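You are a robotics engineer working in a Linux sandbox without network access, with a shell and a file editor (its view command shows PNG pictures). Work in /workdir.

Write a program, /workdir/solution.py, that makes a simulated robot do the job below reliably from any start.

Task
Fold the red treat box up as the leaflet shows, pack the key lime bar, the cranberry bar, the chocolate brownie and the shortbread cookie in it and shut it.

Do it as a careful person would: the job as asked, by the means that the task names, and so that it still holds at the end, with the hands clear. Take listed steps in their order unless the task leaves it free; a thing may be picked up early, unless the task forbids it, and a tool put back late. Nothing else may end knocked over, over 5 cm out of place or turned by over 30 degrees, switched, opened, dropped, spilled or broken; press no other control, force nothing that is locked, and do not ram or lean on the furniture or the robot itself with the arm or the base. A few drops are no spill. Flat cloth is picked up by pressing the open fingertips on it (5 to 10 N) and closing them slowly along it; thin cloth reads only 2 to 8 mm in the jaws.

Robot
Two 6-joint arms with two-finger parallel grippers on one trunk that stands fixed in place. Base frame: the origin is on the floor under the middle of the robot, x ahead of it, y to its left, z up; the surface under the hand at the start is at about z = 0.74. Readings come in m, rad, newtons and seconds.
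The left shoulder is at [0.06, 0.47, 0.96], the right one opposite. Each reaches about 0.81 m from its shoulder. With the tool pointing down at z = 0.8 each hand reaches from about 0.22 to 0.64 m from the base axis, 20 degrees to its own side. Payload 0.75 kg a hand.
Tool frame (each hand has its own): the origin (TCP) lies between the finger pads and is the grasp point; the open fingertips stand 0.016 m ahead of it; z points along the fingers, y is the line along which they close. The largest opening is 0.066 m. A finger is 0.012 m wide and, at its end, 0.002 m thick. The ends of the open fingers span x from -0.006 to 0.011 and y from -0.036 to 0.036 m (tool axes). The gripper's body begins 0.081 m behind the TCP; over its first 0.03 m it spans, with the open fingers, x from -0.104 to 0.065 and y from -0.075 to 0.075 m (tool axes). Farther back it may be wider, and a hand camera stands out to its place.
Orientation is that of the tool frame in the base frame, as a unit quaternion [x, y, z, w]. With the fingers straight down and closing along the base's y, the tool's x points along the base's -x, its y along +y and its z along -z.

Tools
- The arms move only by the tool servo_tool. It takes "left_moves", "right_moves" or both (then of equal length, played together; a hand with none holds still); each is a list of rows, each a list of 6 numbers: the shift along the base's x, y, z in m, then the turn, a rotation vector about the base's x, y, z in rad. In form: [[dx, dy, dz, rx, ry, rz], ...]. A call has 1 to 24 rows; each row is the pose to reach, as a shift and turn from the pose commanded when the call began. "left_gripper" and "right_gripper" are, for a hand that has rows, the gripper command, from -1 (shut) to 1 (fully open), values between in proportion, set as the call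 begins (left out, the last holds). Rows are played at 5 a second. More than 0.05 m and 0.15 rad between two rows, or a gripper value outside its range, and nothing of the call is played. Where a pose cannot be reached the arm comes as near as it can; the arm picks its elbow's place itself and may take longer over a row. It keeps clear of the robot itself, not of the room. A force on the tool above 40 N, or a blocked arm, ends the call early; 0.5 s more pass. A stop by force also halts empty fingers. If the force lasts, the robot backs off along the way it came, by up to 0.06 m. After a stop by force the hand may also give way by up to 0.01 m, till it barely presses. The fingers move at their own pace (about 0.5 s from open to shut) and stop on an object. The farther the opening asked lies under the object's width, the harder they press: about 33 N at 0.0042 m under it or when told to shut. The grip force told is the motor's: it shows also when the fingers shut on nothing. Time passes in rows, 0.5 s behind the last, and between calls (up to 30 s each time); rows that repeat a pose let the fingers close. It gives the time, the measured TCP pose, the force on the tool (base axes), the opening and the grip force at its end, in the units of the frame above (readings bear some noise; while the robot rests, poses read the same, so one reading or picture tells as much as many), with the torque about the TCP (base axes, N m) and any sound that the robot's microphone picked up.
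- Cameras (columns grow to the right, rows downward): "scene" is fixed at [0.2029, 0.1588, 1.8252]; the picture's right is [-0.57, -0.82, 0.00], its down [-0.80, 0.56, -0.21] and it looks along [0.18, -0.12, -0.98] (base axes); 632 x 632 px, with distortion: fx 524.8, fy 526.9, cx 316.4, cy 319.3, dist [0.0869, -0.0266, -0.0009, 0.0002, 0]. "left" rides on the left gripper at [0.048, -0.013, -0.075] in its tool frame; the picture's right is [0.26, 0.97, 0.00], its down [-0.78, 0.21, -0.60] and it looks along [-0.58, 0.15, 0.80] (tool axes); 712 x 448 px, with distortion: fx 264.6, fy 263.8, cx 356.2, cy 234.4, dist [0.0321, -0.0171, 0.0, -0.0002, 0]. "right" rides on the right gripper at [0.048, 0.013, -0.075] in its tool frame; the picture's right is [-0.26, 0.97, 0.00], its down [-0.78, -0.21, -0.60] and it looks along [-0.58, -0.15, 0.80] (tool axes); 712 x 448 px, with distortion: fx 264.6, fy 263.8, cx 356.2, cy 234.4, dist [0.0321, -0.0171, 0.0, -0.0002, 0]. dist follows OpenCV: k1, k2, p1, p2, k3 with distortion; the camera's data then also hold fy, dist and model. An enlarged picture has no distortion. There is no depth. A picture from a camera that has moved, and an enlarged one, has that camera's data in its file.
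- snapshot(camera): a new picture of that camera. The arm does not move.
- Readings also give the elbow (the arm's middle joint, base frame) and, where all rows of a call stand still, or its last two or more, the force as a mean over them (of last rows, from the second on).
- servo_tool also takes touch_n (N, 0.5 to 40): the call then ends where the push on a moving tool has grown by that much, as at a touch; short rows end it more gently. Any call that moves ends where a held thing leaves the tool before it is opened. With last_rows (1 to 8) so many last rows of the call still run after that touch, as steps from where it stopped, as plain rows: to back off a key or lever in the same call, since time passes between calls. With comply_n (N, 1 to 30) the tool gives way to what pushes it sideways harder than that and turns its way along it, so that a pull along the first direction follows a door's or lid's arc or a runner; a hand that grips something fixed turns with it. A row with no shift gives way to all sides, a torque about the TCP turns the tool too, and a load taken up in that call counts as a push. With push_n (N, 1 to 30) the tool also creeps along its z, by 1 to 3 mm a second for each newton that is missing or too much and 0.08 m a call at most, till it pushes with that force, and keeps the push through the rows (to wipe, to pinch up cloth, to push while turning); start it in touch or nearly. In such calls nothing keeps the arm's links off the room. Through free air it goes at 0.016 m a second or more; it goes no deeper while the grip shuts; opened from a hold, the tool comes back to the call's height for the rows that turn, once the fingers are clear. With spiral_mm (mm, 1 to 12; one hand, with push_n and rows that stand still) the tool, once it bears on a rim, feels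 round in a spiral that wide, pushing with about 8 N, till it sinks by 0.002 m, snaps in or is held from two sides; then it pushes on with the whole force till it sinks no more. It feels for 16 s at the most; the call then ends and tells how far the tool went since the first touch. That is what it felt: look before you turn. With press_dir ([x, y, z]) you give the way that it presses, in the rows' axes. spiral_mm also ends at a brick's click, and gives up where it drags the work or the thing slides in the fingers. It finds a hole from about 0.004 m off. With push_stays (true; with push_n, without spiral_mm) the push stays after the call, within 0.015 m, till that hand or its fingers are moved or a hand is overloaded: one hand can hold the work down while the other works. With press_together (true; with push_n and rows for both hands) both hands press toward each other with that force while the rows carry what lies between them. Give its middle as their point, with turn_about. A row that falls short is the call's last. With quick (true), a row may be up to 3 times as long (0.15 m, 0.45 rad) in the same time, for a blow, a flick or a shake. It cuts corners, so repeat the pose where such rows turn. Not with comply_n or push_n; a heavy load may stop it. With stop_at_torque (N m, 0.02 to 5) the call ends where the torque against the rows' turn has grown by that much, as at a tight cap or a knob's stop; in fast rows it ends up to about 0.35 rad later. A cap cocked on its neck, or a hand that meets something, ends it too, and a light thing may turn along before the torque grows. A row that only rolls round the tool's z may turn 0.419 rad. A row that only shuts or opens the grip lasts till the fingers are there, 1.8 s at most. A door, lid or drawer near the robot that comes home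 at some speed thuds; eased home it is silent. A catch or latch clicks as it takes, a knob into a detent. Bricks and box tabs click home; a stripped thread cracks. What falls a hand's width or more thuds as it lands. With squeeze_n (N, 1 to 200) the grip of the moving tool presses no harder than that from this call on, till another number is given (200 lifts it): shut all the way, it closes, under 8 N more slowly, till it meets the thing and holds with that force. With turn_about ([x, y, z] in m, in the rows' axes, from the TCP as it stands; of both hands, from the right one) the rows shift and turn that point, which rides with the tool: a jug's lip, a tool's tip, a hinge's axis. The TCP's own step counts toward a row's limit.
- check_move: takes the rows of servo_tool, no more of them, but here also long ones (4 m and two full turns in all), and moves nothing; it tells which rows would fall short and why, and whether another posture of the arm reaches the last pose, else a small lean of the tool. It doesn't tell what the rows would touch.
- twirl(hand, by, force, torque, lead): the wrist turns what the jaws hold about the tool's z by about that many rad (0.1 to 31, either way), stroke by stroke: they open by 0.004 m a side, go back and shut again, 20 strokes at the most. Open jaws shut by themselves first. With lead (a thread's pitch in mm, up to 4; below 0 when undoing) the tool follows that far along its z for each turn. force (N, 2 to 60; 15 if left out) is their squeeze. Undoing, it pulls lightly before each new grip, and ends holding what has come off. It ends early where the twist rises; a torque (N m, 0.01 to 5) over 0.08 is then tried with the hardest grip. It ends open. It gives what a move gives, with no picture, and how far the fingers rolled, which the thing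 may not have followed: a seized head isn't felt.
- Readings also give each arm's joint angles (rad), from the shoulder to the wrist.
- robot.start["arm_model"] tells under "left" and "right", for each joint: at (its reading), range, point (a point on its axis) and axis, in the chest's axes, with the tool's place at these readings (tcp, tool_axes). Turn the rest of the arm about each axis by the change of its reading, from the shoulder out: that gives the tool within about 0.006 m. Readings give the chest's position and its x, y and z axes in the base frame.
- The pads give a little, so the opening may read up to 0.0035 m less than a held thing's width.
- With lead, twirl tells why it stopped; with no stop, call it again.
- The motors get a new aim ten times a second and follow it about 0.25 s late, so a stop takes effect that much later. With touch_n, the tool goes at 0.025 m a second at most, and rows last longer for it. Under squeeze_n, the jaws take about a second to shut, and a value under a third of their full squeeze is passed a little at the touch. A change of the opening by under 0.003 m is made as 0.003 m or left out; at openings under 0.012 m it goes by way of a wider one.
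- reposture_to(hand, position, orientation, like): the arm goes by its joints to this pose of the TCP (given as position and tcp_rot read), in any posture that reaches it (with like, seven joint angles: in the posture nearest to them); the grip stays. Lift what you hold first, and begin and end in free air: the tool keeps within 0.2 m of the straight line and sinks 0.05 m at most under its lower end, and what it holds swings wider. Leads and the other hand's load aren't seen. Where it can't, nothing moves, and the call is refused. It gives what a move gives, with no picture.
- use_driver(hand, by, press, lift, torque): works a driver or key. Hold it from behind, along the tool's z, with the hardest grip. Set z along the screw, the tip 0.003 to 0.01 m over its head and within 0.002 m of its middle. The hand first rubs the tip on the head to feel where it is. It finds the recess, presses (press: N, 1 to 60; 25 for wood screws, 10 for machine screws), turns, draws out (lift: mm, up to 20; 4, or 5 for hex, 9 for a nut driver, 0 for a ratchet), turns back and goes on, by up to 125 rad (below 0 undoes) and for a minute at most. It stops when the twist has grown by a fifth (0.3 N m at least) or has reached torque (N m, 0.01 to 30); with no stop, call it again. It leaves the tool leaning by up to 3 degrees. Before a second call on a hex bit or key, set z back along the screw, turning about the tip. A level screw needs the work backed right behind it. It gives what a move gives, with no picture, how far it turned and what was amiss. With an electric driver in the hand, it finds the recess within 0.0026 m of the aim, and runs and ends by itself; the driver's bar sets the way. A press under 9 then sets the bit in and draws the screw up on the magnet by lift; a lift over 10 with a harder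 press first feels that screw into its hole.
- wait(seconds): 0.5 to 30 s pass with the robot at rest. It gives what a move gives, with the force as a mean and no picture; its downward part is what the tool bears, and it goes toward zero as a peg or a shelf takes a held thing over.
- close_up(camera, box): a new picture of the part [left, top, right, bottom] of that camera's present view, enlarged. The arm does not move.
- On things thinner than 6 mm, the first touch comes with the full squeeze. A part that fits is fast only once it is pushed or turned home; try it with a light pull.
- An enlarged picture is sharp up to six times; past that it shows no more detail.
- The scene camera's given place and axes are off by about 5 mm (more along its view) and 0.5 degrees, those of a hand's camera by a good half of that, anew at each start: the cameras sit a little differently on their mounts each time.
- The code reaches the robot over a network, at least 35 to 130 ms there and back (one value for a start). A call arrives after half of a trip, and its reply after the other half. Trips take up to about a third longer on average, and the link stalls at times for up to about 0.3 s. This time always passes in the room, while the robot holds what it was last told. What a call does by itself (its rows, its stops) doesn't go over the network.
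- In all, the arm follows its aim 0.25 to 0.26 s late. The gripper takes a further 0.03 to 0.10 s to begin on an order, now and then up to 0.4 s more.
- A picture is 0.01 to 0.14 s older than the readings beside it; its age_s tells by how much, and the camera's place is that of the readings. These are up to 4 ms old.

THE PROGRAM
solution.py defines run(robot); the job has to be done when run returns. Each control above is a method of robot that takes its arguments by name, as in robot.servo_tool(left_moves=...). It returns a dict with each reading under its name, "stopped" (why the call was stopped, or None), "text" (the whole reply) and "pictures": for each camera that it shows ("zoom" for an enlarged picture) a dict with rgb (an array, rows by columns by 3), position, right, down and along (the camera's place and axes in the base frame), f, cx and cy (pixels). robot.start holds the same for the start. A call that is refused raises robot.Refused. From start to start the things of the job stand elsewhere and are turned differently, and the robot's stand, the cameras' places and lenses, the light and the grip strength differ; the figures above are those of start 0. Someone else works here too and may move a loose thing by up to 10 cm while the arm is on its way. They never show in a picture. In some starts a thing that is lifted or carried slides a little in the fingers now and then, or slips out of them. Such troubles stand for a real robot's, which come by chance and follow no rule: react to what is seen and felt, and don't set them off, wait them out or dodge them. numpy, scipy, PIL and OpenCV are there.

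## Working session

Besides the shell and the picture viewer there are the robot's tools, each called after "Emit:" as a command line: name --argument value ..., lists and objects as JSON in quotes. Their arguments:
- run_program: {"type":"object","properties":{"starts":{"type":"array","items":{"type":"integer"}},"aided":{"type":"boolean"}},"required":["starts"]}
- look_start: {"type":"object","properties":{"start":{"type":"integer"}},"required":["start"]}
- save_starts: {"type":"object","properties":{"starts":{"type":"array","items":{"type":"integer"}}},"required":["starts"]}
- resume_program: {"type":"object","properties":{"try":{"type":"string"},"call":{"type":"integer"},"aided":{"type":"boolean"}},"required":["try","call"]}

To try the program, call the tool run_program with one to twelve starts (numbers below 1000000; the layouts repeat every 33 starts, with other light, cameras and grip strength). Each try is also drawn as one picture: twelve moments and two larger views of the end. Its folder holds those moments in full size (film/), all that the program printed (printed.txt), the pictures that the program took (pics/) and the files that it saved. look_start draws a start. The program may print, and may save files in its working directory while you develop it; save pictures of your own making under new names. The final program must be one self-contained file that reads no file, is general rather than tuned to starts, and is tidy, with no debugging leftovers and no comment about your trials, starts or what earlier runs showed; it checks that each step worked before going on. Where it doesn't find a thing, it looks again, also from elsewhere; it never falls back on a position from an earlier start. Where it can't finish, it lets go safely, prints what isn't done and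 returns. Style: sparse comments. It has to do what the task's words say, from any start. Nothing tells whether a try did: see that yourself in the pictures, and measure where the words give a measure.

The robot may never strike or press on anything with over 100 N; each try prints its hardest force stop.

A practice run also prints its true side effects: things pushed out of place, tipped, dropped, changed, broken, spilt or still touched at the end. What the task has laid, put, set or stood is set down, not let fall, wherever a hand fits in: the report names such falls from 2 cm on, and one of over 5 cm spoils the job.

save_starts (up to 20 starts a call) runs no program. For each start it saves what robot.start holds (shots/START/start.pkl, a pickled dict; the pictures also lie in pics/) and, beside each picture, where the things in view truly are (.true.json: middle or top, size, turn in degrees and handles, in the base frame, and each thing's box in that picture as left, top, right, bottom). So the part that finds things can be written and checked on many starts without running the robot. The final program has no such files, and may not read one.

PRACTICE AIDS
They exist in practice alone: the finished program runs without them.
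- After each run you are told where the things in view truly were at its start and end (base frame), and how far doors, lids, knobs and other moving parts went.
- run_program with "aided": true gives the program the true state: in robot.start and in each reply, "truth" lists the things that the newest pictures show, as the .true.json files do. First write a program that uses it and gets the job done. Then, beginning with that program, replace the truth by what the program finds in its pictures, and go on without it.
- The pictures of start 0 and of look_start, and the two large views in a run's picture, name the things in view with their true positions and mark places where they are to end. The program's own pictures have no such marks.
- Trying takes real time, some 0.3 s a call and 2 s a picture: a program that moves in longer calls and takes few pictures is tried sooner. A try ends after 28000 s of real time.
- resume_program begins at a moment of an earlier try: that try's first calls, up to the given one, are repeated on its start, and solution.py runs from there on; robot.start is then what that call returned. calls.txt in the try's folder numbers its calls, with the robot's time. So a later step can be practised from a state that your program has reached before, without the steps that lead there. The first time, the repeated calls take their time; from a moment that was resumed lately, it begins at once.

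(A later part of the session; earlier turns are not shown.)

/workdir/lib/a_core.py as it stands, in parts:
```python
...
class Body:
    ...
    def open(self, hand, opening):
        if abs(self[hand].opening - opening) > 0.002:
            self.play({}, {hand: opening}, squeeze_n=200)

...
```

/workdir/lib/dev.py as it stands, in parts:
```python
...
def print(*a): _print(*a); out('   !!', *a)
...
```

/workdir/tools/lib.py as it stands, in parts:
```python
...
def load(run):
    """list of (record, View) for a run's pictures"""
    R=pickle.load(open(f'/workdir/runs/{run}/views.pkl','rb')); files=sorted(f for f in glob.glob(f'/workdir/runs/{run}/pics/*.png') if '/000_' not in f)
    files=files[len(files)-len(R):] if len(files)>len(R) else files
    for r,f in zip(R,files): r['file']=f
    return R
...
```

```bash
cd /workdir; cat lib/b_see.py lib/b_treat.py
```

```text
# ---------------------------------------------------------------- the box and its pictures

TABLE, CARD = 0.74, 0.003
SIDES = {1: "near", -1: "far"}


def panel_table():
    """Name: parent, outward direction and distance of the crease, and outline on the flat blank (mm)."""
    def whole(half):
        return half + [(-x, y) for x, y in half[::-1]]

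    panels = {
        "floor": (None, (0, 0), 0, whole([(86.5, -81.5), (86.5, 81.5)])),
        "front": ("floor", (0, -1), 81.5, whole([(86.5, -81.5), (86.5, -129.6)])),
        "top": ("front", (0, -1), 129.6, whole([(83.5, -129.6), (83.1, -136.4)])),
        "inner": ("top", (0, -1), 136.4, whole([(83.1, -136.4), (80.3, -181.3), (65.8, -181.3), (62.4, -184.4),
                                               (32.4, -184.4), (29.3, -181.3)])),
        "back": ("floor", (0, 1), 81.5, whole([(86.1, 81.5), (86.1, 129.5)])),
        "lid": ("back", (0, 1), 129.5, whole([(82.6, 129.5), (82.6, 282.7)])),
        "flap": ("lid", (0, 1), 282.7, whole([(76.6, 282.7), (64.8, 321.3)]))}
    for s, side in SIDES.items():
        for name, parent, way, crease, outline in (
                ("side", "floor", (s, 0), 86.5, [(86.5, -78.1), (133.7, -78.1), (133.7, 78.1), (86.5, 78.1)]),
                ("front ear", side + " side", (0, -1), 78.1,
                 [(89.5, -78.1), (131.7, -78.1), (131.7, -117.5), (121.6, -137.1), (89.5, -137.1)]),
                ("back ear", side + " side", (0, 1), 78.1,
                 [(89.5, 78.1), (131.9, 78.1), (131.9, 112.3), (121.7, 132.7), (89.5, 132.7)]),
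                ("wing", "lid", (s, 0), 81.9, [(82.6, 135.6), (89.5, 137.3), (97, 142), (105.6, 151.3), (113.5, 163.3),
                                               (121.3, 179), (121.3, 259), (82.6, 275.3)])):
            panels[f"{side} {name}"] = (parent, way, crease, [(s * x, y) for x, y in outline])
    return {name: (parent, np.array([*way, 0.0]), crease / 1000, np.array(outline) / 1000)
            for name, (parent, way, crease, outline) in panels.items()}


PANELS = panel_table()
NAMES = list(PANELS)


def label_map():
    labels = np.full((2400, 1200), -1, np.int16)
    for i, (_, _, _, outline) in enumerate(PANELS.values()):
        cv2.fillPoly(labels, [np.round((outline + [0.15, 0.25]) * 4000).astype(np.int32)], i)
    return labels


def edge_samples():
    """Points on the panels' edges, the edges' directions, and the panels' numbers."""
    rows = []
    for i, (_, _, _, outline) in enumerate(PANELS.values()):
        for a, b in zip(outline, np.roll(outline, 1, 0)):
            length = np.linalg.norm(b - a)
            for part in np.arange(0.003, length - 0.0025, 0.004) / length:
                rows += [[*(a + (b - a) * part), z, *unit(b - a), 0, i] for z in (0, CARD)]
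    rows = np.array(rows)
    return rows[:, :3], rows[:, 3:6], rows[:, 6].astype(int)


LABELS = label_map()
EDGE_POINTS, EDGE_WAYS, EDGE_PANELS = edge_samples()


class Box:
    """Place of the floor's middle, its axes (x to the near side, y to the lid) and the creases' angles."""

    def __init__(self, p, R, angles=None):
        self.p, self.R, self.angles = np.array(p, float), R, dict.fromkeys(NAMES, 0.0) | (angles or {})

    @property
    def yaw(self):
        return np.arctan2(self.R[1, 0], self.R[0, 0]) % (2 * np.pi)

    def at(self, x, y, z=0):
        return self.p + self.R @ [x, y, z] / 1000

    def way(self, x, y, z=0):
        return self.R @ np.array([x, y, z], float)

    def local(self, p):
        return (p - self.p) @ self.R * 1000

    def folded(self, angles):
        return Box(self.p, self.R, self.angles | angles)

    def frames(self):
        """For each panel: its turn and shift from the flat blank, and its crease's axis and a point on it."""
        frames = {"floor": (self.R, self.p, None, None)}
        for name, (parent, way, crease, _) in list(PANELS.items())[1:]:
            R, t = frames[parent][:2]
            axis, pivot = cross(way, UP), way * crease + UP * CARD / 2
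            turn = rot(axis * np.radians(self.angles[name]))
            frames[name] = (R @ turn, t + R @ (pivot - turn @ pivot), R @ axis, t + R @ pivot)
        return frames

    def slabs(self):
        """For each panel, the corners of its two faces."""
        return [np.vstack([np.c_[outline, np.full(len(outline), z)] for z in (0, CARD)]) @ R.T + t
                for (R, t, _, _), (_, _, _, outline) in zip(self.frames().values(), PANELS.values())]

    def cloud(self):
        """Points all over the card."""
        labels = LABELS[::20, ::20]
        return np.vstack([(np.argwhere(labels == i)[:, ::-1] * 0.005 - [0.15, 0.25]) @ R[:, :2].T + t
                          for i, (R, t, _, _) in enumerate(self.frames().values())])

    def hits(self, origin, rays):
        """For each ray, the number of the first panel that it meets (or -1), and how many ray lengths away."""
        first, reach = np.full(len(rays), -1), np.full(len(rays), np.inf)
        for i, (R, t, _, _) in enumerate(self.frames().values()):
            start, ways = (origin - t) @ R, rays @ R
            for z in (0, CARD / 2, CARD):
                s = (z - start[2]) / (ways[:, 2] + 1e-12)
                cell = np.clip(np.round((start[:2] + s[:, None] * ways[:, :2] + [0.15, 0.25]) * 4000), 0, [1199, 2399])
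                met = (LABELS[cell[:, 1].astype(int), cell[:, 0].astype(int)] == i) & (s > 0) & (s < reach)
                first[met], reach[met] = i, s[met]
        return first, reach


def redness(rgb):
    """About 0.75 on the red card, and about 0.1 on wood and on all that is grey."""
    logs = np.log(rgb + 6.0)
    return logs[..., 0] - 1.5 * logs[..., 1] + 0.5 * logs[..., 2]


def backdrop(rgb):
    """Where the colour is too warm or too bright to be the robot's."""
    return (np.log((rgb[..., 0] + 6) / (rgb[..., 2] + 6)) > 0.25) | (rgb.mean(-1) > 90)


def card_votes(rgb):
    """1 on the card, -1 beside it, and 0 where the robot may hide it."""
    return np.where(redness(rgb) > 0.42, 1, -1.0 * backdrop(rgb)).astype(np.float32)


def painted(shape, hulls):
    """A picture that is 1 within the convex hull of each set of pixels."""
    mask = np.zeros(shape, np.uint8)
    for pixels in hulls:
        cv2.fillConvexPoly(mask, cv2.convexHull(np.round(pixels * 16).astype(np.int32)), 1, shift=4)
    return mask.astype(np.float32)


class View:
    """A picture and its camera."""

    def __init__(self, picture):
        self.picture = picture
        self.R = orthonormal(np.column_stack([picture[k] for k in ("right", "down", "along")]))
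        self.p = np.array(picture["position"], float)
        self.rgb = cv2.GaussianBlur(picture["rgb"].astype(np.float32), (0, 0), 0.8)
        self.votes = card_votes(self.rgb)

    def project(self, points):
        """Pixels of points; far outside the picture for those behind the camera."""
        local, lens = (np.asarray(points) - self.p) @ self.R, self.picture
        x, y = np.moveaxis(local[..., :2] / np.maximum(local[..., 2:], 1e-4), -1, 0)
        k1, k2, p1, p2 = lens.get("dist", [0] * 4)[:4]
        r2 = np.minimum(x * x + y * y, 2.8 if lens["f"] < 400 else 1.2)
        gain = 1 + k1 * r2 + k2 * r2 * r2
        x, y = x * gain + 2 * p1 * x * y + p2 * (r2 + 2 * x * x), y * gain + p1 * (r2 + 2 * y * y) + 2 * p2 * x * y
        pixels = np.stack([lens["f"] * x + lens["cx"], lens.get("fy", lens["f"]) * y + lens["cy"]], -1)
        return np.where(local[..., 2:] > 0.01, np.clip(pixels, -9999, 9999), -9999)

    def shows(self, pixels, margin=3):
        return np.all((pixels > margin) & (pixels < np.array(self.rgb.shape[1::-1]) - margin - 1), -1)

    def colours(self, pixels):
        return cv2.remap(self.rgb, *np.moveaxis(pixels.astype(np.float32), -1, 0), cv2.INTER_LINEAR)

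    def silhouette(self, box):
        hulls = [self.project(corners) for corners in box.slabs()]
        return painted(self.votes.shape, [pixels for pixels in hulls if abs(pixels).max() < 2000])

    @cached_property
    def seams(self):
        """Thin lines across the red, as the card's cut edges make them."""
        red = np.clip(redness(cv2.GaussianBlur(self.picture["rgb"].astype(np.float32), (0, 0), 0.6)), 0.1, 0.8)
        return np.clip(cv2.morphologyEx(red, cv2.MORPH_BLACKHAT, np.ones((5, 5))) - 0.05, 0, 0.15).astype(np.float32)

    def seam(self, box, name):
        """How clearly the picture shows the upper cut edges of this panel."""
        R, t = box.frames()[name][:2]
        points = (EDGE_POINTS[EDGE_PANELS == NAMES.index(name)][::2] + UP * CARD / 2) @ R.T + t
        points = points[(points[:, 2] > TABLE + 0.03) & (abs(box.local(points)[:, 0]) < 80)]
        seams = cv2.remap(self.seams, self.project([self.p, *points])[None].astype(np.float32), None, cv2.INTER_LINEAR)
        return seams.sum()

    def outline_misfit(self, box, reach):
        """Points of the box's silhouette with their outward normals, panels, pixels a metre,
        and how many pixels farther out the picture shows the edge (nan where it shows none)."""
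        frames = list(box.frames().values())
        R, t = (np.array([f[k] for f in frames])[EDGE_PANELS] for k in (0, 1))
        points, ways = np.einsum("nij,nj->ni", R, EDGE_POINTS) + t, np.einsum("nij,nj->ni", R, EDGE_WAYS)
        keep = self.shows(self.project(points))
        points, ways, panels = points[keep], ways[keep], EDGE_PANELS[keep]
        rays = points - self.p
        normals = np.cross(rays, ways)
        normals /= np.linalg.norm(normals, axis=1)[:, None] + 1e-12
        wide = np.maximum(np.linalg.norm(rays, axis=1)[:, None] * 4 / self.picture["f"], 0.004)
        free = box.hits(self.p, np.vstack([rays + normals * by for by in (0.0005, wide, -0.0005, -wide)]))[0] < 0
        free = free.reshape(2, 2, -1).all(1)
        keep = free[0] != free[1]
        points, ways, panels, normals = (a[keep] for a in (points, ways, panels, normals * (free[0] * 2 - 1)[:, None]))
        if not len(points):
            return points, normals, panels, np.zeros(0), np.zeros(0)
        pixels = self.project(points)
        across = (self.project(points + ways * 1e-4) - pixels)[:, ::-1] * [-1, 1]
        across /= np.linalg.norm(across, axis=1)[:, None] + 1e-12
        gains = ((self.project(points + normals * 1e-4) - pixels) * across).sum(1) * 1e4
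        across, gains = across * np.sign(gains)[:, None], abs(gains)
        steps = np.arange(-reach - 3, reach + 3.1, 0.5)
        line = pixels[:, None] + steps[:, None] * across[:, None]
        colours = self.colours(line)
        red, signal = redness(colours), colours[..., 0] - 1.35 * colours[..., 1]
        valid = (red[:, :-12] > 0.45) & (red[:, 12:] < 0.4) & (backdrop(colours) & self.shows(line))[:, 12:]
        score = np.where(valid, signal[:, 4:-8] - signal[:, 8:-4], 0) * np.exp(-0.5 * (steps[6:-6] / reach) ** 2)
        best, rows = score.argmax(1), np.arange(len(points))
        near = best[:, None] + 6 + np.arange(-4, 5)
        slopes = np.maximum(signal[rows[:, None], near - 1] - signal[rows[:, None], near + 1], 0) ** 2 + 1e-9
        misfit = (slopes * steps[near]).sum(1) / slopes.sum(1)
        return points, normals, panels, gains, np.where(score[rows, best] > 4, misfit, np.nan)


def robust_step(J, misfit, prior, behind, scale):
    """Least squares that heeds outliers less and less; gives the step, its information and the inliers."""
    step = np.zeros(len(prior))
    for width in scale * np.array([3, 2, 1.4, 1, 1, 1]):
        weights = 1 / (1 + ((misfit - J @ step) / width) ** 2) ** 2 / scale ** 2
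        information = J.T @ (J * weights[:, None]) + np.diag(prior ** -2.0)
        step = np.linalg.solve(information, J.T @ (weights * misfit) + behind / prior ** 2)
    return step, information, abs(misfit - J @ step) < 1.5 * scale


def fit_view(view, box, reaches=(36, 28, 20, 12, 6, 4, 3, 3)):
    """Moves the view's camera till the box's outline fits. Gives the fit's information and its inliers."""
    information, inliers = np.zeros((6, 6)), np.zeros(0)
    for reach in reaches:
        points, normals, _, gains, misfit = view.outline_misfit(box, reach)
        found = np.isfinite(misfit)
        J = -np.hstack([normals, np.cross(points - view.p, normals)])[found] * gains[found, None]
        step, information, inliers = robust_step(J, misfit[found], np.repeat([0.004, 0.03], 3), 0, max(0.6, reach / 5))
        view.p, view.R = view.p + step[:3], rot(step[3:]) @ view.R
    return information, int(inliers.sum())


def top_view(view, z, xs, ys):
    """The picture as seen from straight above on the plane z, and where that is within the picture."""
    pixels = view.project(np.stack(np.broadcast_arrays(xs[:, None], ys[None, :], z), -1))
    return view.colours(pixels), view.shows(pixels)


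def find_box(views, box, turns):
    """The box shifted over the table, and turned by one of these angles, so that it best covers the red in the views.
    Also gives the share of it that was seen."""
    cell, span = 0.005, 100
    xs, ys = np.arange(-0.3, 1.2, cell), np.arange(-0.8, 0.9, cell)
    votes = [card_votes(colours) * seen for colours, seen in (top_view(view, TABLE + CARD, xs, ys) for view in views)]
    best = (-np.inf, None)
    for turn in np.radians(turns):
        probe, scores, area = Box(box.p, rot(UP * turn) @ box.R, box.angles), 0, 0
        for view, vote in zip(views, votes):
            shadows = [view.p + (corners - view.p) * (view.p[2] - TABLE - CARD) / (view.p[2] - corners[:, 2:])
                       for corners in probe.slabs()]
            shape = painted((2 * span + 1,) * 2, [(shadow - box.p)[:, 1::-1] / cell + span for shadow in shadows])
            rim = cv2.dilate(shape, np.ones((7, 7))) - shape
            scores += cv2.matchTemplate(vote, shape, cv2.TM_CCORR) - cv2.matchTemplate(np.maximum(vote, 0), rim, cv2.TM_CCORR)
            area += shape.sum()
        i, j = np.unravel_index(scores.argmax(), scores.shape)
        if scores[i, j] / area > best[0]:
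            best = (scores[i, j] / area, Box([xs[i + span], ys[j + span], TABLE], probe.R, box.angles))
    return best[1], best[0]


def mismatch(views, box):
    """The share of the box's silhouette in which the views show something else."""
    masks = [view.silhouette(box) > 0 for view in views]
    return sum((view.votes[mask] < 0).sum() for view, mask in zip(views, masks)) / (1 + sum(map(np.sum, masks)))


def gauge(views, box, name, low, high):
    """The angle of this crease that fits the views best; the present one where they cannot tell."""
    def fit(angle):
        trial = box.folded({name: angle})
        return sum((view.silhouette(trial) * view.votes).sum() for view in views) - abs(angle - box.angles[name]) * 0.6

    return max(range(low, high + 1, 3), key=fit)


def gauge_ear(views, box, name):
    """The angle at which the views best show a folded ear's cut edges, and how clearly they do."""
    side = PANELS[name][0]
    clarity, angle = max((sum(view.seam(box.folded({name: angle, side: box.angles[side] - lean}), name) for view in views), angle)
                         for angle in range(56, 130, 2) for lean in (0, 2, 4, 6))
    return angle, clarity


def fit_box(views, box, creases=(), shift=0.01, turn=0.08, bend=15, reaches=(16, 10, 6, 4, 3, 3)):
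    """The box moved on the table, and with these creases bent, so that its outline fits the views.
    Also gives the spread of x, y, yaw and the angles, and the number of inliers."""
    prior, moved = np.array([shift, shift, turn] + [bend] * len(creases), float), np.zeros(3 + len(creases))
    for reach in reaches:
        frames, rows, misfits = box.frames(), [], []
        for view in views:
            points, normals, panels, gains, misfit = view.outline_misfit(box, reach)
            columns = [normals[:, 0], normals[:, 1], np.cross(points - box.p, normals)[:, 2]]
            for name in creases:
                axis, pivot = frames[name][2:]
                columns.append(np.cross(points - pivot, normals) @ axis * np.radians(carried(name)[panels]))
            found = np.isfinite(misfit)
            rows.append((np.array(columns) * gains).T[found])
            misfits.append(misfit[found])
        step, information, inliers = robust_step(np.vstack(rows), np.concatenate(misfits), prior, -moved,
                                                 max(1.0, reach / 4))
        moved += step
        box = Box(box.p + [*step[:2], 0], rot(UP * step[2]) @ box.R,
                  box.angles | {name: box.angles[name] + by for name, by in zip(creases, step[3:])})
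    return box, np.sqrt(np.diag(np.linalg.inv(information))), int(inliers.sum())


def carried(crease):
    """For each panel, 1 if it moves with this crease."""
    def hangs_on(name):
        return name is not None and (name == crease or hangs_on(PANELS[name][0]))

    return np.array([float(hangs_on(name)) for name in NAMES])


# ---------------------------------------------------------------- the treats in pictures

# Colours against the wood's, as the logarithms of red over green, blue over green, and green.
SHADES = {"wood": (0, 0, 0), "card": (0.52, 0.33, -0.46), "grey": (-0.32, 0.44, -0.3), "jam": (0.28, -0.66, 0.04),
          "key lime bar": (-0.37, -0.21, 0.6), "cranberry bar": (0.52, 0.53, -0.68),
          "chocolate brownie": (-0.05, 0.28, -0.6), "shortbread cookie": (-0.13, 0, 0.39)}
# Length, width, the depth of the coloured layer, and the place in the box (mm).
TREATS = {"key lime bar": (66, 40, 8, (-38, -28)), "cranberry bar": (66, 40, 8, (38, -28)),
          "chocolate brownie": (48, 48, 18, (-34, 37)), "shortbread cookie": (50, 50, 12, (33, 39))}
TALL = 0.018


class Treat:
    """Place of the middle of a treat's foot, and the heading of its length (rad)."""

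    def __init__(self, name, p, yaw=0.0):
        self.name, self.p, self.yaw = name, np.array(p, float), yaw
        self.length, self.width, self.layer = np.array(TREATS[name][:3]) / 1000
        self.round = "cookie" in name

    def outline(self, margin=0.0):
        if self.round:
            around = np.arange(0, 360, 15)
            return self.p[:2] + np.c_[cos(around), sin(around)] * (self.width / 2 + margin)
        corners = np.array([[1, 1], [-1, 1], [-1, -1], [1, -1]]) * (np.array([self.length, self.width]) / 2 + margin)
        return self.p[:2] + corners @ rot(UP * self.yaw)[:2, :2].T


def log_colours(rgb):
    logs = np.log(rgb + 6.0)
    return np.stack([logs[..., 0] - logs[..., 1], logs[..., 2] - logs[..., 1], logs[..., 1]], -1)


def wood_colour(view):
    colours, seen = top_view(view, TABLE, np.arange(0.3, 0.7, 0.005), np.arange(-0.42, 0.5, 0.005))
    logs = log_colours(colours[seen])
    wooden = (abs(logs[:, 0] - 0.28) < 0.15) & (abs(logs[:, 1] + 0.42) < 0.2)
    return np.median(logs[wooden], 0) if wooden.sum() > 50 else np.array([0.29, -0.4, 4.5])


def shares(colours, wood):
    """For each of the shades, how likely each pixel is to be of it."""
    logs = log_colours(colours) - wood
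    fits = {name: np.exp(-0.5 * (((logs - shade) / [0.07, 0.11, 1.5 if name == "grey" else 0.33]) ** 2).sum(-1))
            for name, shade in SHADES.items()}
    total = sum(fits.values()) + 0.004
    return {name: (fit / total).astype(np.float32) for name, fit in fits.items()}


def stencil(outline, cell, span):
    """The convex hull of these points around (0, 0) as a picture."""
    mask = np.zeros((2 * span + 1,) * 2, np.uint8)
    hull = cv2.convexHull(np.round((outline[:, ::-1] / cell + span) * 16).astype(np.int32))
    return cv2.fillConvexPoly(mask, hull, 255, cv2.LINE_AA, 4).astype(np.float32) / 255


def match_treat(view, name, box, low, high, z, cell, yaws):
    """The best match for the treat with its middle between these corners, and its score (up to 1)."""
    span = int(0.065 / cell)
    xs, ys = (np.arange(a / cell - span, b / cell + span) * cell for a, b in zip(low, high))
    colours, seen = top_view(view, z + TALL, xs, ys)
    share, probe = shares(colours, wood_colour(view)), Treat(name, np.zeros(3))
    # Red away from the box is not card.
    pixels = view.project(np.stack(np.broadcast_arrays(xs[:, None], ys[None, :], z + TALL), -1)).astype(np.float32)
    stray = share["card"] * (cv2.remap(cv2.dilate(view.silhouette(box), np.ones((7, 7))), pixels, None, cv2.INTER_NEAREST) == 0)
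    share["card"], share["cranberry bar"] = share["card"] - stray, share["cranberry bar"] + stray
    blue = np.log(colours[..., 2] + 6)
    icing = cv2.morphologyEx(blue, cv2.MORPH_TOPHAT, np.ones((int(0.006 / cell) * 2 + 1,) * 2)) > 0.22
    topping = (share["jam"] if probe.round else icing.astype(np.float32)) * seen
    body, ground = share[name] * seen, (share["wood"] + share["card"]) * seen
    votes = np.maximum(body, topping * 0.6) - ground * (1 - topping)
    middle = (np.array(low) + high) / 2
    smear = (view.p[:2] - middle) / (view.p[2] - z) * probe.layer * (cell < 0.002)
    best = (-np.inf, None)
    for probe.yaw in [0.0] if probe.round else yaws:
        core, inside, outside = (stencil(np.vstack([probe.outline(margin), probe.outline(margin) + smear * (margin >= 0)]),
                                         cell, span) for margin in (-0.016 if probe.round else -0.009, 0, 0.014))
        rim = outside - inside
        sums = [cv2.matchTemplate(image, shape / shape.sum(), cv2.TM_CCORR) for image, shape in (
            (votes, inside), (body, rim), (body, inside), (ground, rim), (topping, core))]
        scores = sums[0] - sums[1] * rim.sum() / inside.sum()
        if cell > 0.002:
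            scores *= np.minimum(sums[2] * 2.5, 1) * np.minimum(sums[3] * 2, 1) * np.minimum(0.55 + sums[4] * 3, 1)
        if probe.round:
            # In shadow the cookie is as dark as the wood, but its dot of jam still shows.
            around = cv2.matchTemplate(topping, (inside - core) / (inside - core).sum(), cv2.TM_CCORR)
            scores = np.maximum(scores, 0) * 0.6 + sums[4] - 3 * around
        i, j = np.unravel_index(scores.argmax(), scores.shape)
        if scores[i, j] > best[0]:
            best = (scores[i, j], Treat(name, [xs[i + span], ys[j + span], z], probe.yaw))
    return best[1], best[0]


def find_treat(view, name, box, near=None, reach=0.14, z=TABLE):
    """The treat in this view, within reach of a place or anywhere on the table, and how sure that is (0 to 1)."""
    low, high = ((0.22, -0.52), (0.86, 0.62)) if near is None else (near[:2] - reach, near[:2] + reach)
    treat, score = match_treat(view, name, box, low, high, z, 0.003, np.radians(np.arange(0, 180, 15)))
    yaws = treat.yaw + np.radians(np.arange(-24, 25, 3))
    return match_treat(view, name, box, treat.p[:2] - 0.016, treat.p[:2] + 0.016, z, 0.001, yaws)[0], score
```

```bash
cd /workdir; cat lib/dev.py exp/full.py; cat tools/log.sh; cat tools/trace.py; cat tools/lib.py; cat tools/sub.py; ls runs | tail -12; ls runs/058_start11 | head -30
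```

```text
# ---- dev only
import pickle, sys, os, time, traceback
np.set_printoptions(precision=4, suppress=True, linewidth=200)
LOG = []; VIEWS = []; J = []
TRUE = {'near side':'right side','far side':'left side','near front ear':'right front ear','far front ear':'left front ear','near back ear':'right back ear','far back ear':'left back ear','front':'front wall','top':'wall top','inner':'inner wall','back':'back wall','lid':'lid','flap':'lid flap','near wing':'right lid wing','far wing':'left lid wing'}
def sh(n): return ''.join(w[0] for w in n.split()) if ' ' in n else n
def out(*a):
    with open('dev.txt', 'a') as f: _print(*a, file=f)
_print = print
def print(*a): _print(*a); out('   !!', *a)
class Spy:
    def __init__(s, robot):
        s.robot = robot; s.start = robot.start; s.Refused = robot.Refused; s.n = 0; s.off = np.zeros(3); s.dyaw = 0; s.truth = {}; s.clock = robot.start.get('clock', 0); s.note(robot.start)
    def note(s, r):
        s.clock = r.get('clock', s.clock)
        for t in r.get('truth') or []: s.truth[t['name']] = dict(t, n=s.n)
    def __getattr__(s, name):
        def call(**kw):
            try: r = getattr(s.robot, name)(**kw)
            except s.Refused as e: out('   refused', name, str(e)[:150]); raise
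            s.n += 1; s.note(r)
            if r.get('heard') or r.get('stopped'): out(f'   c{s.n} t{s.clock:.0f}', r.get('heard') or '', r.get('stopped') or '')
            LOG.append((name, kw, {k: v for k, v in r.items() if k != 'pictures'})); return r
        return call
def save(): pickle.dump(LOG, open('log.pkl', 'wb')); pickle.dump(VIEWS, open('views.pkl', 'wb'))
def pack_(v):
    if isinstance(v, Box): return ('Box', v.p, v.R, dict(v.angles))
    if isinstance(v, Treat): return ('Treat', v.name, v.p, v.yaw)
    return v
def checkpoint(j, name):
    spy = j.body.robot
    pickle.dump(dict(box=pack_(j.box), treats=[pack_(t) for t in j.treats.values()], arms={h: a.__dict__ for h, a in j.body.arms.items()}, n=spy.n, off=spy.off, dyaw=spy.dyaw, clicks=j.body.clicks, table=j.table, extra={k: v for k, v in j.__dict__.items() if k not in ('body', 'box', 'treats', 'views', 'table')}), open(f'ck_{name}.pkl', 'wb')); out(f'[ck {name}: call {spy.n}]')
def restore(robot, run, name):
    d = pickle.load(open(f'/workdir/runs/{run}/ck_{name}.pkl', 'rb')); spy = Spy(robot); spy.n, spy.off, spy.dyaw = d['n'], d['off'], d['dyaw']
    j = Job.__new__(Job); j.packed = set(); j.__dict__.update(d.get('extra', {})); j.box = Box(*d['box'][1:]); j.treats = {t[1]: Treat(*t[1:]) for t in d['treats']}; j.views = []; j.table = d['table']
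    j.body = b = Body.__new__(Body); b.robot = spy; b.arms = {}; b.reply = robot.start; b.clicks = d['clicks']
    for h, v in d['arms'].items(): a = b.arms[h] = Arm.__new__(Arm); a.__dict__.update(v)
    J[:] = [j]; j.views = [j.view(h) for h in HANDS]; return j
def ang(j, n, age=2):
    spy = j.body.robot; t = spy.truth.get('red treat box ' + TRUE[n]); return t['now'] if t and t['n'] > spy.n - age else np.nan
def tr(j, age=2):
    spy = j.body.robot; o = ' '.join(f"{sh(n)}={ang(j,n,age):.0f}" for n in TRUE if abs(ang(j,n,age)) > 1.5); t = spy.truth.get('red treat box')
    if t and t['n'] > spy.n - age:
        e = j.box.local(np.array(t['centre']) + spy.off); o += f" err({e[0]:.0f},{e[1]:.0f},{(t['yaw'] + spy.dyaw - np.degrees(j.box.yaw) + 180) % 360 - 180:.1f})" + (f" tilt{t['tilt']}" if t['tilt'] else '')
    return o
def loc(j, h, f=0): a = j.body[h].actual(); return j.box.local(a.p + f*a.R[:,1]*j.body[h].opening/2).round(0)
def zm(j, x=0, y=0, size=0.33, z=0):
    sc = J[1] if len(J) > 1 else J.append(View(j.body.look('scene'))) or J[1]
    P = j.box.at(x, y, z); c = sc.project(P); w = sc.picture['f'] * size / 2 / np.linalg.norm(P - sc.p)
    return j.view('scene', np.clip([c[0]-w, c[1]-w, c[0]+w, c[1]+w], 0, 631))
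def say(j, tag, h, look=True):
    a = j.body[h]
    if look: zm(j, 0, 40, 0.45, 30)
    out('    ', tag, f'w{a.opening*1000:.1f}', loc(j,h), 'e', ((a.actual().p-a.goal().p)@j.box.R*1000).round(0), 'F', (a.felt@j.box.R).round(0), tr(j, 1))
def hook_(cls, name, after):
    f = getattr(cls, name)
    def g(s, *a, **k):
        r = f(s, *a, **k)
        try: after(s, r, *a, **k)
        except RuntimeError: raise
        except Exception as e: out('hook error', name, repr(e))
        return r
    setattr(cls, name, g)
def stamp(j): return f'c{j.body.robot.n} t{j.body.robot.clock:.0f}'
def _view(j, v, camera, part=None):
    spy = j.body.robot; VIEWS.append(dict(n=spy.n, camera=camera, p=v.p.copy(), R=v.R.copy(), lens={k: x for k, x in v.picture.items() if k != 'rgb'}, box=pack_(j.box), who=sys._getframe(2).f_code.co_name, truth={k: t for k, t in spy.truth.items() if t['n'] >= spy.n}, off=spy.off))
def _locate(j, r):
    spy = j.body.robot; t = spy.truth.get('red treat box')
    if t and not spy.off.any(): spy.off = j.box.p - t['centre']; spy.dyaw = np.degrees(j.box.yaw) - t['yaw']; out('  offset', spy.off)
    d = PLACE.local(j.box.p); out('  ', stamp(j), f'box({d[0]:.0f},{d[1]:.0f},{np.degrees(j.box.yaw)-180:.1f}) mm{mismatch(j.views, j.box):.3f} [{j.box.angles["near side"]:.0f},{j.box.angles["far side"]:.0f}]', tr(j))
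    if t and t['n'] > spy.n - 2 and np.linalg.norm((np.array(t['centre']) + spy.off - j.box.p)[:2]) > 0.02: raise RuntimeError('box mislocated')
hook_(Bench, 'view', _view); hook_(Bench, 'locate', _locate)
hook_(Bench, 'survey', lambda j, r: out(stamp(j), 'survey', j.box.p, np.degrees(j.box.yaw).round(1)))
hook_(Bench, 'calibrate', lambda j, r, h: out(stamp(j), 'calibrate', h, r, CAL[0].round(1), np.degrees(j.body[h].offsets).round(1), (j.body[h].shift * 1000).round(0)))
CAL = [np.zeros(0)]; hook_(Arm, 'calibrate', lambda a, r, s: CAL.__setitem__(0, r))
_gauge = gauge
def gauge(views, box, name, low, high):
    r = _gauge(views, box, name, low, high); out('    gauge', sh(name), r); return r
_seam = gauge_ear
def gauge_ear(views, box, name):
    r = _seam(views, box, name); out('    seam', sh(name), r[0], f'{r[1]:.2f}'); return r
_find = find_treat
def find_treat(view, name, box, *a, **k):
    t, s = _find(view, name, box, *a, **k); spy = J[0].body.robot; T = spy.truth.get(name); per = 90 if 'brow' in name else 180
    e = f" err{((t.p - T['centre'] - spy.off)[:2] * 1000).round(0)} {0 if t.round else (np.degrees(t.yaw) - T['yaw'] + per/2) % per - per/2:.0f}" if T and T['n'] >= spy.n else ''
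    if s > 0.1 or e or a: out(f'    c{spy.n} see', name[:3], f'{s:.2f}', t.p[:2].round(3), e)
    return t, s
hook_(Folding, 'prise', lambda j, r, h, c, *a: out('    prise', c.name, r, ' '.join(f"{l[2][h + '_gripper_width'] * 1000:.0f}/{l[2][h + '_grip_force']:.0f}/{l[2][h + '_force'][2]:.0f}" for l in LOG[-9:-2] if l[0] in ('servo_tool', 'wait'))))
hook_(Packing, 'plan', lambda j, r, h, t, goal, *a: out('    plan', h, t.name[:3], t.p[:2].round(3), '->', goal[:2].round(3), r and (r[0], round(np.degrees(r[1])))))
hook_(Body, 'grip', lambda b, r, h, o, f, *a: f < 8 and out(f'    c{b.robot.n} grip w{b[h].opening*1000:.1f} g{b.reply[h + "_grip_force"]}'))
_attempt = Bench.attempt; NCK = [0]
def attempt(j, what, *a, **k):
    checkpoint(j, str(j.body.robot.n)); out(stamp(j), what.upper()); _attempt(j, what, *a, **k)
Bench.attempt = attempt
_stand = Bench.stand_back
STAGES = ('get_ready', 'fold_sides', 'fold_ears', 'fold_front', 'fold_lid', 'fold_back', 'pack', 'shut')
def stages(j, first='get_ready', last='shut'):
    try:
        for s in STAGES[STAGES.index(first):STAGES.index(last) + 1]:
            if s != first: checkpoint(j, s)
            getattr(j, s)()
        _print('DONE', last, stamp(j))
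    except Trouble as e: print('STOPPED', s, e); j.stand_back()
    except Exception: out(traceback.format_exc()); _print(traceback.format_exc()[-100:])
    finally: save()
def fresh(robot):
    j = Job(Spy(robot)); J[:] = [j]; return j
def peek(j, h, tag, *names):
    a = j.body[h]; j.view(h); g = j.body.reply[h + '_grip_force']
    if any(np.isnan(ang(j, n, 1)) for n in names): zm(j, 0, 40, 0.45, 30)
    t = j.body.robot.truth.get('red treat box'); e = j.box.local(np.array(t['centre']) + j.body.robot.off)
    out('  ', tag, f'w{a.opening*1000:.1f} g{g}', loc(j,h,-1), loc(j,h,1), 'e', ((a.actual().p-a.goal().p)@j.box.R*1000).round(0), 'F', (a.felt@j.box.R).round(0), ' '.join(f'{sh(n)}={ang(j,n,2):.1f}' for n in names), f"box({e[0]:.0f},{e[1]:.0f},{(t['yaw'] + j.body.robot.dyaw - np.degrees(j.box.yaw) + 180) % 360 - 180:.1f})")
WATCH = []
def watch(method, *names):
    cls = Folding if hasattr(Folding, method) else Packing; f = getattr(cls, method)
    def g(s, *a, **k):
        WATCH.append((method, names))
        try: return f(s, *a, **k)
        finally: WATCH.pop()
    setattr(cls, method, g)
def _watched(b, r, *a, **k):
    if not WATCH or not WATCH[-1][1]: return
    j = J[0]; hands = [h for h in HANDS if a and isinstance(a[0], dict) and h in a[0]] or WATCHED[:1]
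    if not hands or sys._getframe(2).f_code.co_name == 'open': return
    WATCHED[:] = hands; method, names = WATCH[-1]; peek(j, hands[0], f'c{b.robot.n} {method[:9]} {hands[0][0]}', *names)
WATCHED = []; hook_(Body, 'play', _watched); hook_(Body, 'wait', _watched)
for m in ('raise_front', 'crease_top'): watch(m, 'front', 'top', 'inner', 'near side', 'far side')
for m in ('tuck_flap',): watch(m, 'back', 'lid', 'flap')
def run(robot): stages(fresh(robot))
#!/bin/bash
# log.sh RUN [from-regex] : compact dev log
grep -v '^\[ck' /workdir/runs/$1/dev.txt | sed -n "/${2:-.}/,\$p" | grep -v 'see ... 0\.[0]\|^  File\|^    [a-z~]*[ ^~]*$' | cut -c1-${3:-150}
"""tools/trace.py RUN CK hand c0 c1 : tip positions in the box frame after each call"""
import sys; sys.path.insert(0,'/workdir/tools')
from lib import *
run,ck,hand,c0,c1=sys.argv[1:4]+[int(sys.argv[4]),int(sys.argv[5])]
d=pickle.load(open(f'/workdir/runs/{run}/ck_{ck}.pkl','rb')); L=pickle.load(open(f'/workdir/runs/{run}/log.pkl','rb'))
a=Arm.__new__(Arm); a.__dict__.update(d['arms'][hand]); box=Box(*d['box'][1:])
total=len(open(f'/workdir/runs/{run}/calls.txt').read().strip().split('\n')); first=total-len(L)
for i,(name,kw,r) in enumerate(L):
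    n=first+i+1
    if c0<=n<=c1 and hand+'_position' in r:
        a.update(r); p=a.actual(); w=a.opening
        T={k:t['now'] for t in r.get('truth') or [] for k,v in TRUE.items() if t['name']=='red treat box '+v}
        print(n,name[:5],len(kw.get(hand+'_moves',[])),f'w{w*1000:.1f}',box.local(p.p-p.R[:,1]*w/2).round(0),box.local(p.p+p.R[:,1]*w/2).round(0),'F',(a.felt@box.R).round(0),r.get('heard') or '',(r.get('stopped') or '')[:40])
import sys,pickle,numpy as np,cv2,glob,json,os
from PIL import Image
G={}; exec(compile(''.join(open(f'/workdir/lib/{n}.py').read() for n in ('a_core','b_see','b_treat','c_bench','d_fold','e_pack','f_job')),'solution.py','exec'),G); globals().update({k:v for k,v in G.items() if not k.startswith('__')})
np.set_printoptions(precision=4,suppress=True,linewidth=200)
TRUE = {'near side':'right side','far side':'left side','near front ear':'right front ear','far front ear':'left front ear','near back ear':'right back ear','far back ear':'left back ear','front':'front wall','top':'wall top','inner':'inner wall','back':'back wall','lid':'lid','flap':'lid flap','near wing':'right lid wing','far wing':'left lid wing'}
def load(run):
    """list of (record, View) for a run's pictures"""
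    R=pickle.load(open(f'/workdir/runs/{run}/views.pkl','rb')); files=sorted(f for f in glob.glob(f'/workdir/runs/{run}/pics/*.png') if '/000_' not in f)
    files=files[len(files)-len(R):] if len(files)>len(R) else files
    for r,f in zip(R,files): r['file']=f
    return R
def view_of(r):
    v=View(dict(r['lens'],rgb=np.array(Image.open(r['file']).convert('RGB')))); v.p,v.R=r['p'],r['R']; return v
def box_of(r): return Box(*r['box'][1:])
def true_angles(*rs):
    return {n:r['truth']['red treat box '+t]['now'] for r in rs for n,t in TRUE.items() if 'red treat box '+t in r['truth']}
def draw(v,box=None,k=1,col=(0,255,255),crop=None):
    im=cv2.resize(v.picture['rgb'][...,::-1],None,fx=k,fy=k,interpolation=cv2.INTER_CUBIC).copy()
    if box is not None:
        for s in box.slabs():
            px=v.project(s[:len(s)//2])
            if abs(px).max()<2000: cv2.polylines(im,[np.round(((px+0.5)*k-0.5)*16).astype(np.int32)],True,col,1,cv2.LINE_AA,4)
    if crop is not None:
        px=v.project(crop); c=px.mean(0); w=max(np.ptp(px,axis=0))/2+6; im=cv2.resize(cv2.getRectSubPix(im,(int(2*w*k),int(2*w*k)),tuple(map(float,c*k))),(380,380),interpolation=cv2.INTER_AREA)
    return im
def sheet(T,cols,out='/workdir/view/m.png'):
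    T=list(T)
    while len(T)%cols: T.append(T[0]*0)
    cv2.imwrite(out,np.vstack([np.hstack(T[i:i+cols]) for i in range(0,len(T),cols)]))
def sub(f,a,b):
    f=f if '/' in f else [x for x in __import__('glob').glob('/workdir/lib/*.py') if x.split('/')[-1].startswith(f)][0]
    s=open(f).read(); assert s.count(a)==1,(f,a,s.count(a)); open(f,'w').write(s.replace(a,b))
def cut(f,a,b,new):
    """replace from the start of a up to (not including) b"""
    f=f if '/' in f else [x for x in __import__('glob').glob('/workdir/lib/*.py') if x.split('/')[-1].startswith(f)][0]
    s=open(f).read(); assert s.count(a)==1,(f,a,s.count(a)); i=s.index(a); k=s.index(b,i+1) if b else len(s); open(f,'w').write(s[:i]+new+s[k:])
057_start2
057_start7
057_start8
057_start9
058_start11
058_start14
058_start16
058_start17
058_start19
058_start2
058_start7
058_start8
calls.txt
ck_104.pkl
ck_123.pkl
ck_143.pkl
ck_165.pkl
ck_188.pkl
ck_224.pkl
ck_256.pkl
ck_286.pkl
ck_300.pkl
ck_315.pkl
ck_333.pkl
ck_350.pkl
ck_364.pkl
ck_380.pkl
ck_407.pkl
ck_488.pkl
ck_501.pkl
ck_524.pkl
ck_542.pkl
ck_63.pkl
ck_76.pkl
ck_90.pkl
ck_fold_back.pkl
ck_fold_ears.pkl
ck_fold_front.pkl
ck_fold_lid.pkl
ck_fold_sides.pkl
ck_pack.pkl
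ck_shut.pkl
```

```bash
cd /workdir; cat runs/058_start11/printed.txt | head; tools/log.sh 058_start11 'PACK THE KEY' 130 | head -90; python3 - <<'E'
import pickle,numpy as np
L=pickle.load(open('/workdir/runs/058_start11/log.pkl','rb'))
last=None
for i,(n,kw,r) in enumerate(L):
    for t in r.get('truth') or []:
        if 'brownie' in t['name']:
            s={k:(np.round(v,3).tolist() if isinstance(v,list) else v) for k,v in t.items() if k not in('name','box','boxes','size')}
            if s!=last: print(i+1,n,str(s)[:160])
            last=s
E
```

```text
pack the key lime bar: the key lime bar is not in the fingers
pack the key lime bar: the key lime bar is not in the fingers
pack the key lime bar: the key lime bar is not in the fingers
pack the chocolate brownie: the chocolate brownie has been moved
pack the chocolate brownie: the chocolate brownie has been moved
DONE shut c576 t1033
c407 t767 PACK THE KEY LIME BAR
    plan left key [0.716 0.383] -> [0.455 0.124] None
    plan left key [0.716 0.383] -> [0.55 0.25] ((180, 30, 20), 0)
    c409 see key 0.57 [0.716 0.384]  err[1. 2.] 1
    c411 see key 0.76 [0.719 0.383]  err[4. 1.] 4
    c413 grip w43.2 g3.1
   c421 t790 box(-4,-8,2.9) mm0.124 [97,94] ns=91 nfe=90 ffe=90 front=89 top=94 inner=85 flap=70 nw=86 err(0,-1,0.3)
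    plan left key [0.55 0.25] -> [0.455 0.123] ((0, 0, 0), -63)
    c423 see key 0.71 [0.548 0.248]  err[ 1. -0.] 0
    c425 see key 0.68 [0.548 0.248]  err[ 1. -0.] 0
    c427 grip w51.8 g3.5
    c428 grip w51.8 g3.3
   !! pack the key lime bar: the key lime bar is not in the fingers
   c435 t812 box(-4,-9,3.0) mm0.132 [96,94] ns=91 nfe=90 ffe=90 front=89 top=94 inner=85 flap=70 nw=86 err(-0,-1,0.2)
    c438 see key 0.52 [0.548 0.247]  err[ 1. -0.] 0
    plan left key [0.548 0.247] -> [0.455 0.124] ((180, 0, 0), -63)
    c444 see key 0.69 [0.549 0.247]  err[ 2. -0.] 0
    c446 see key 0.69 [0.548 0.247]  err[ 1. -0.] 0
    c448 grip w48.3 g4.3
    c449 grip w48.3 g5.1
   !! pack the key lime bar: the key lime bar is not in the fingers
   c455 t840 box(-4,-8,3.0) mm0.124 [96,94] ns=91 nfe=90 ffe=90 front=89 top=94 inner=85 flap=70 nw=86 err(1,-1,0.2)
    c457 see key 0.58 [0.547 0.246]  err[-1. -1.] 0
    plan left key [0.547 0.246] -> [0.456 0.123] ((180, 0, 0), -63)
    c460 see key 0.71 [0.55  0.247]  err[ 2. -0.] 0
    c462 see key 0.69 [0.549 0.247]  err[ 1. -0.] 0
    c464 grip w48.3 g2.5
    c465 grip w48.3 g2.7
   !! pack the key lime bar: the key lime bar is not in the fingers
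   c471 t865 box(-4,-8,3.1) mm0.125 [96,94] ns=91 nfe=90 ffe=90 front=89 top=94 inner=85 flap=70 nw=86 err(1,-2,0.1)
    c473 see key 0.58 [0.549 0.245]  err[ 0. -1.] 0
    plan left key [0.549 0.245] -> [0.456 0.123] ((180, 0, 0), -63)
    c476 see key 0.70 [0.55  0.247]  err[1. 1.] 0
    c478 see key 0.67 [0.551 0.246]  err[ 2. -0.] 0
    c480 grip w39.7 g2.0
   c488 t895 box(-3,-9,3.0) mm0.159 [97,94] ns=91 nfe=90 ffe=90 front=89 top=94 inner=85 flap=70 nw=86 err(-0,-1,0.2)
c488 t895 PACK THE CRANBERRY BAR
    plan left cra [0.489 0.362] -> [0.379 0.12 ] ((180, 0, 0), 66)
    c490 see cra 0.64 [0.493 0.362]  err[1. 1.] 0
    c492 see cra 0.64 [0.494 0.361]  err[ 2. -0.] 0
    c494 grip w39.4 g3.7
   c501 t918 box(0,-10,4.1) mm0.082 [95,95] fs=91 nfe=90 ffe=90 front=89 top=94 inner=85 flap=70 nw=86 err(-1,-0,0.1)
c501 t918 PACK THE CHOCOLATE BROWNIE
    plan left cho [0.614 0.319] -> [0.451 0.06 ] ((180, 0, 0), 16)
    c503 see cho 0.20 [0.516 0.265]  err[14. 47.] 15
   !! pack the chocolate brownie: the chocolate brownie has been moved
   c506 t923 box(-0,-9,4.1) mm0.081 [96,94] fs=91 nfe=90 ffe=90 front=89 top=94 inner=85 flap=70 nw=86 err(-1,-1,0.1)
    plan left cho [0.516 0.265] -> [0.452 0.06 ] ((180, 0, 0), 10)
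    c508 see cho 0.50 [0.502 0.216]  err[ 0. -2.] 6
   !! pack the chocolate brownie: the chocolate brownie has been moved
   c511 t928 box(-0,-9,4.0) mm0.081 [95,94] fs=91 nfe=90 ffe=90 front=89 top=94 inner=85 flap=70 nw=86 err(-0,-1,0.2)
    plan left cho [0.502 0.216] -> [0.452 0.06 ] ((180, 0, 0), 19)
    c513 see cho 0.44 [0.502 0.215]  err[ 0. -3.] 0
    c515 see cho 0.46 [0.503 0.214]  err[ 1. -4.] 3
    c517 grip w42.9 g2.8
   c524 t950 box(-3,-10,4.7) mm0.102 [96,94] ns=90 nfe=90 ffe=90 front=89 top=94 inner=85 flap=70 nw=86 err(-0,0,-0.5)
c524 t950 PACK THE SHORTBREAD COOKIE
    plan right sho [ 0.478 -0.407] -> [0.389 0.053] ((90, 15, 0), 5)
    c526 see sho 0.74 [ 0.481 -0.407]  err[-3.  1.] 0
    c528 see sho 0.56 [ 0.481 -0.408]  err[-3. -0.] 0
    c530 grip w49.4 g5.7
   c539 t979 box(0,-8,3.7) mm0.128 [96,94] ns=90 nfe=90 ffe=90 front=89 top=94 inner=85 flap=70 nw=86 err(-1,-0,-0.5)
    c541 see cho 0.67 [0.446 0.068]  err[2. 4.] 2
    c541 see cra 0.33 [0.37 0.12]  err[-2.  1.] 2
    c541 see key 0.70 [0.451 0.123]  err[1. 1.] 1
    c541 see sho 0.50 [0.379 0.056]  err[-2.  2.] 0
c542 t983 SHUT THE LID
   c551 tuck_flap l w31.9 g0.0 [  1. -42. 144.] [  1. -64. 121.] e [ 1. -1. -2.] F [0. 1. 4.] back=90.5 lid=56.8 flap=70.1 box(-1,
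   c553 tuck_flap r w0.0 g18.9 [ 2. 88. 39.] [ 2. 88. 39.] e [ 2.  0. -2.] F [8. 7. 4.] back=90.4 lid=56.9 flap=70.3 box(-1,-0,-0.
   c555 tuck_flap l w32.1 g0.0 [ -1. -34. 123.] [ -1. -66. 119.] e [-1. -0. -2.] F [ 7. -7.  2.] back=90.5 lid=57.2 flap=70.9 box(
   c557 tuck_flap l w32.4 g1.0 [  2. -46.  74.] [  2. -74.  58.] e [2. 1. 0.] F [-6.  5. -5.] back=90.2 lid=79.2 flap=96.2 box(0,-
   c559 tuck_flap l w32.1 g0.4 [ -0. -49.  73.] [ -0. -81.  73.] e [-0.  1. -1.] F [ 6. -6.  2.] back=90.0 lid=80.0 flap=95.8 box(
   c561 tuck_flap l w31.9 g0.1 [ -2. -46.  50.] [ -2. -78.  50.] e [-2. -1. -1.] F [ 4. -5.  4.] back=89.8 lid=90.3 flap=89.8 box(
   c563 tuck_flap l w32.1 g0.1 [ -2. -45.  50.] [ -2. -77.  50.] e [-2. -0. -1.] F [ 2. -4.  4.] back=89.8 lid=90.4 flap=89.7 box(
   c565 tuck_flap r w0.0 g19.4 [ -2. 114.  52.] [ -2. 114.  52.] e [-2. -0.  1.] F [-10.  -5.  -5.] back=89.4 lid=90.8 flap=89.2 b
   c567 tuck_flap l w32.1 g0.0 [ -3. -43. 118.] [ -3. -75. 118.] e [-1.  2. -2.] F [ 0.  1. -4.] back=87.4 lid=92.2 flap=87.3 box(
   c569 tuck_flap r w0.0 g19.7 [  0. 165. 120.] [  0. 165. 120.] e [ 0.  1. -1.] F [-8. -4. -3.] back=87.4 lid=92.2 flap=87.3 box(
   c576 t1033 box(1,-9,4.0) mm0.106 [96,95] nfe=90 ffe=90 front=89 top=94 inner=85 lid=92 flap=87 nw=88 fw=97 err(-1,-1,0.2)
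    gauge lid 105
1 snapshot {'centre': [0.611, 0.322, 0.749], 'yaw': -14.0, 'tilt': 0, 'foot_top_z': [0.74, 0.759]}
414 servo_tool {'centre': [0.505, 0.22, 0.749], 'yaw': -24.0, 'tilt': 1, 'foot_top_z': [0.739, 0.759]}
415 servo_tool {'centre': [0.507, 0.216, 0.751], 'yaw': -24.0, 'tilt': 5, 'foot_top_z': [0.739, 0.762]}
416 servo_tool {'centre': [0.505, 0.217, 0.749], 'yaw': -23.0, 'tilt': 0, 'foot_top_z': [0.74, 0.759]}
426 servo_tool {'centre': [0.506, 0.217, 0.747], 'yaw': -23.0, 'tilt': 0, 'foot_top_z': [0.737, 0.756]}
427 servo_tool {'centre': [0.507, 0.218, 0.746], 'yaw': -23.0, 'tilt': 0, 'foot_top_z': [0.737, 0.756]}
430 servo_tool {'centre': [0.506, 0.215, 0.746], 'yaw': -23.0, 'tilt': 0, 'foot_top_z': [0.737, 0.756]}
431 servo_tool {'centre': [0.502, 0.217, 0.748], 'yaw': -23.0, 'tilt': 0, 'foot_top_z': [0.738, 0.757]}
447 servo_tool {'centre': [0.503, 0.217, 0.746], 'yaw': -23.0, 'tilt': 0, 'foot_top_z': [0.737, 0.756]}
448 servo_tool {'centre': [0.505, 0.219, 0.746], 'yaw': -23.0, 'tilt': 0, 'foot_top_z': [0.737, 0.756]}
449 servo_tool {'centre': [0.506, 0.219, 0.746], 'yaw': -23.0, 'tilt': 0, 'foot_top_z': [0.737, 0.756]}
451 servo_tool {'centre': [0.504, 0.215, 0.746], 'yaw': -23.0, 'tilt': 0, 'foot_top_z': [0.737, 0.756]}
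452 servo_tool {'centre': [0.502, 0.216, 0.748], 'yaw': -23.0, 'tilt': 0, 'foot_top_z': [0.738, 0.757]}
463 servo_tool {'centre': [0.503, 0.216, 0.749], 'yaw': -23.0, 'tilt': 8, 'foot_top_z': [0.737, 0.762]}
464 servo_tool {'centre': [0.505, 0.219, 0.746], 'yaw': -23.0, 'tilt': 0, 'foot_top_z': [0.736, 0.756]}
465 servo_tool {'centre': [0.506, 0.219, 0.746], 'yaw': -23.0, 'tilt': 0, 'foot_top_z': [0.736, 0.756]}
467 servo_tool {'centre': [0.505, 0.215, 0.747], 'yaw': -23.0, 'tilt': 2, 'foot_top_z': [0.736, 0.757]}
468 servo_tool {'centre': [0.501, 0.216, 0.748], 'yaw': -23.0, 'tilt': 0, 'foot_top_z': [0.738, 0.757]}
479 servo_tool {'centre': [0.501, 0.216, 0.748], 'yaw': -22.0, 'tilt': 0, 'foot_top_z': [0.738, 0.757]}
480 servo_tool {'centre': [0.501, 0.22, 0.748], 'yaw': -23.0, 'tilt': 0, 'foot_top_z': [0.738, 0.757]}
481 servo_tool {'centre': [0.499, 0.221, 0.748], 'yaw': -21.0, 'tilt': 0, 'foot_top_z': [0.738, 0.757]}
517 servo_tool {'centre': [0.495, 0.222, 0.748], 'yaw': -21.0, 'tilt': 0, 'foot_top_z': [0.738, 0.757]}
518 servo_tool {'centre': [0.441, 0.068, 0.751], 'yaw': 4.0, 'tilt': 0, 'foot_top_z': [0.741, 0.76]}
519 servo_tool {'centre': [0.443, 0.068, 0.751], 'yaw': 5.0, 'tilt': 0, 'foot_top_z': [0.741, 0.76]}
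533 servo_tool {'centre': [0.442, 0.067, 0.751], 'yaw': 4.0, 'tilt': 0, 'foot_top_z': [0.741, 0.76]}
534 servo_tool {'centre': [0.441, 0.067, 0.751], 'yaw': 4.0, 'tilt': 0, 'foot_top_z': [0.741, 0.76]}
555 servo_tool {'centre': [0.441, 0.066, 0.751], 'yaw': 4.0, 'tilt': 0, 'foot_top_z': [0.741, 0.76]}
557 servo_tool {'centre': [0.441, 0.068, 0.751], 'yaw': 5.0, 'tilt': 0, 'foot_top_z': [0.741, 0.76]}
559 servo_tool {'centre': [0.441, 0.069, 0.751], 'yaw': 5.0, 'tilt': 0, 'foot_top_z': [0.741, 0.76]}
```

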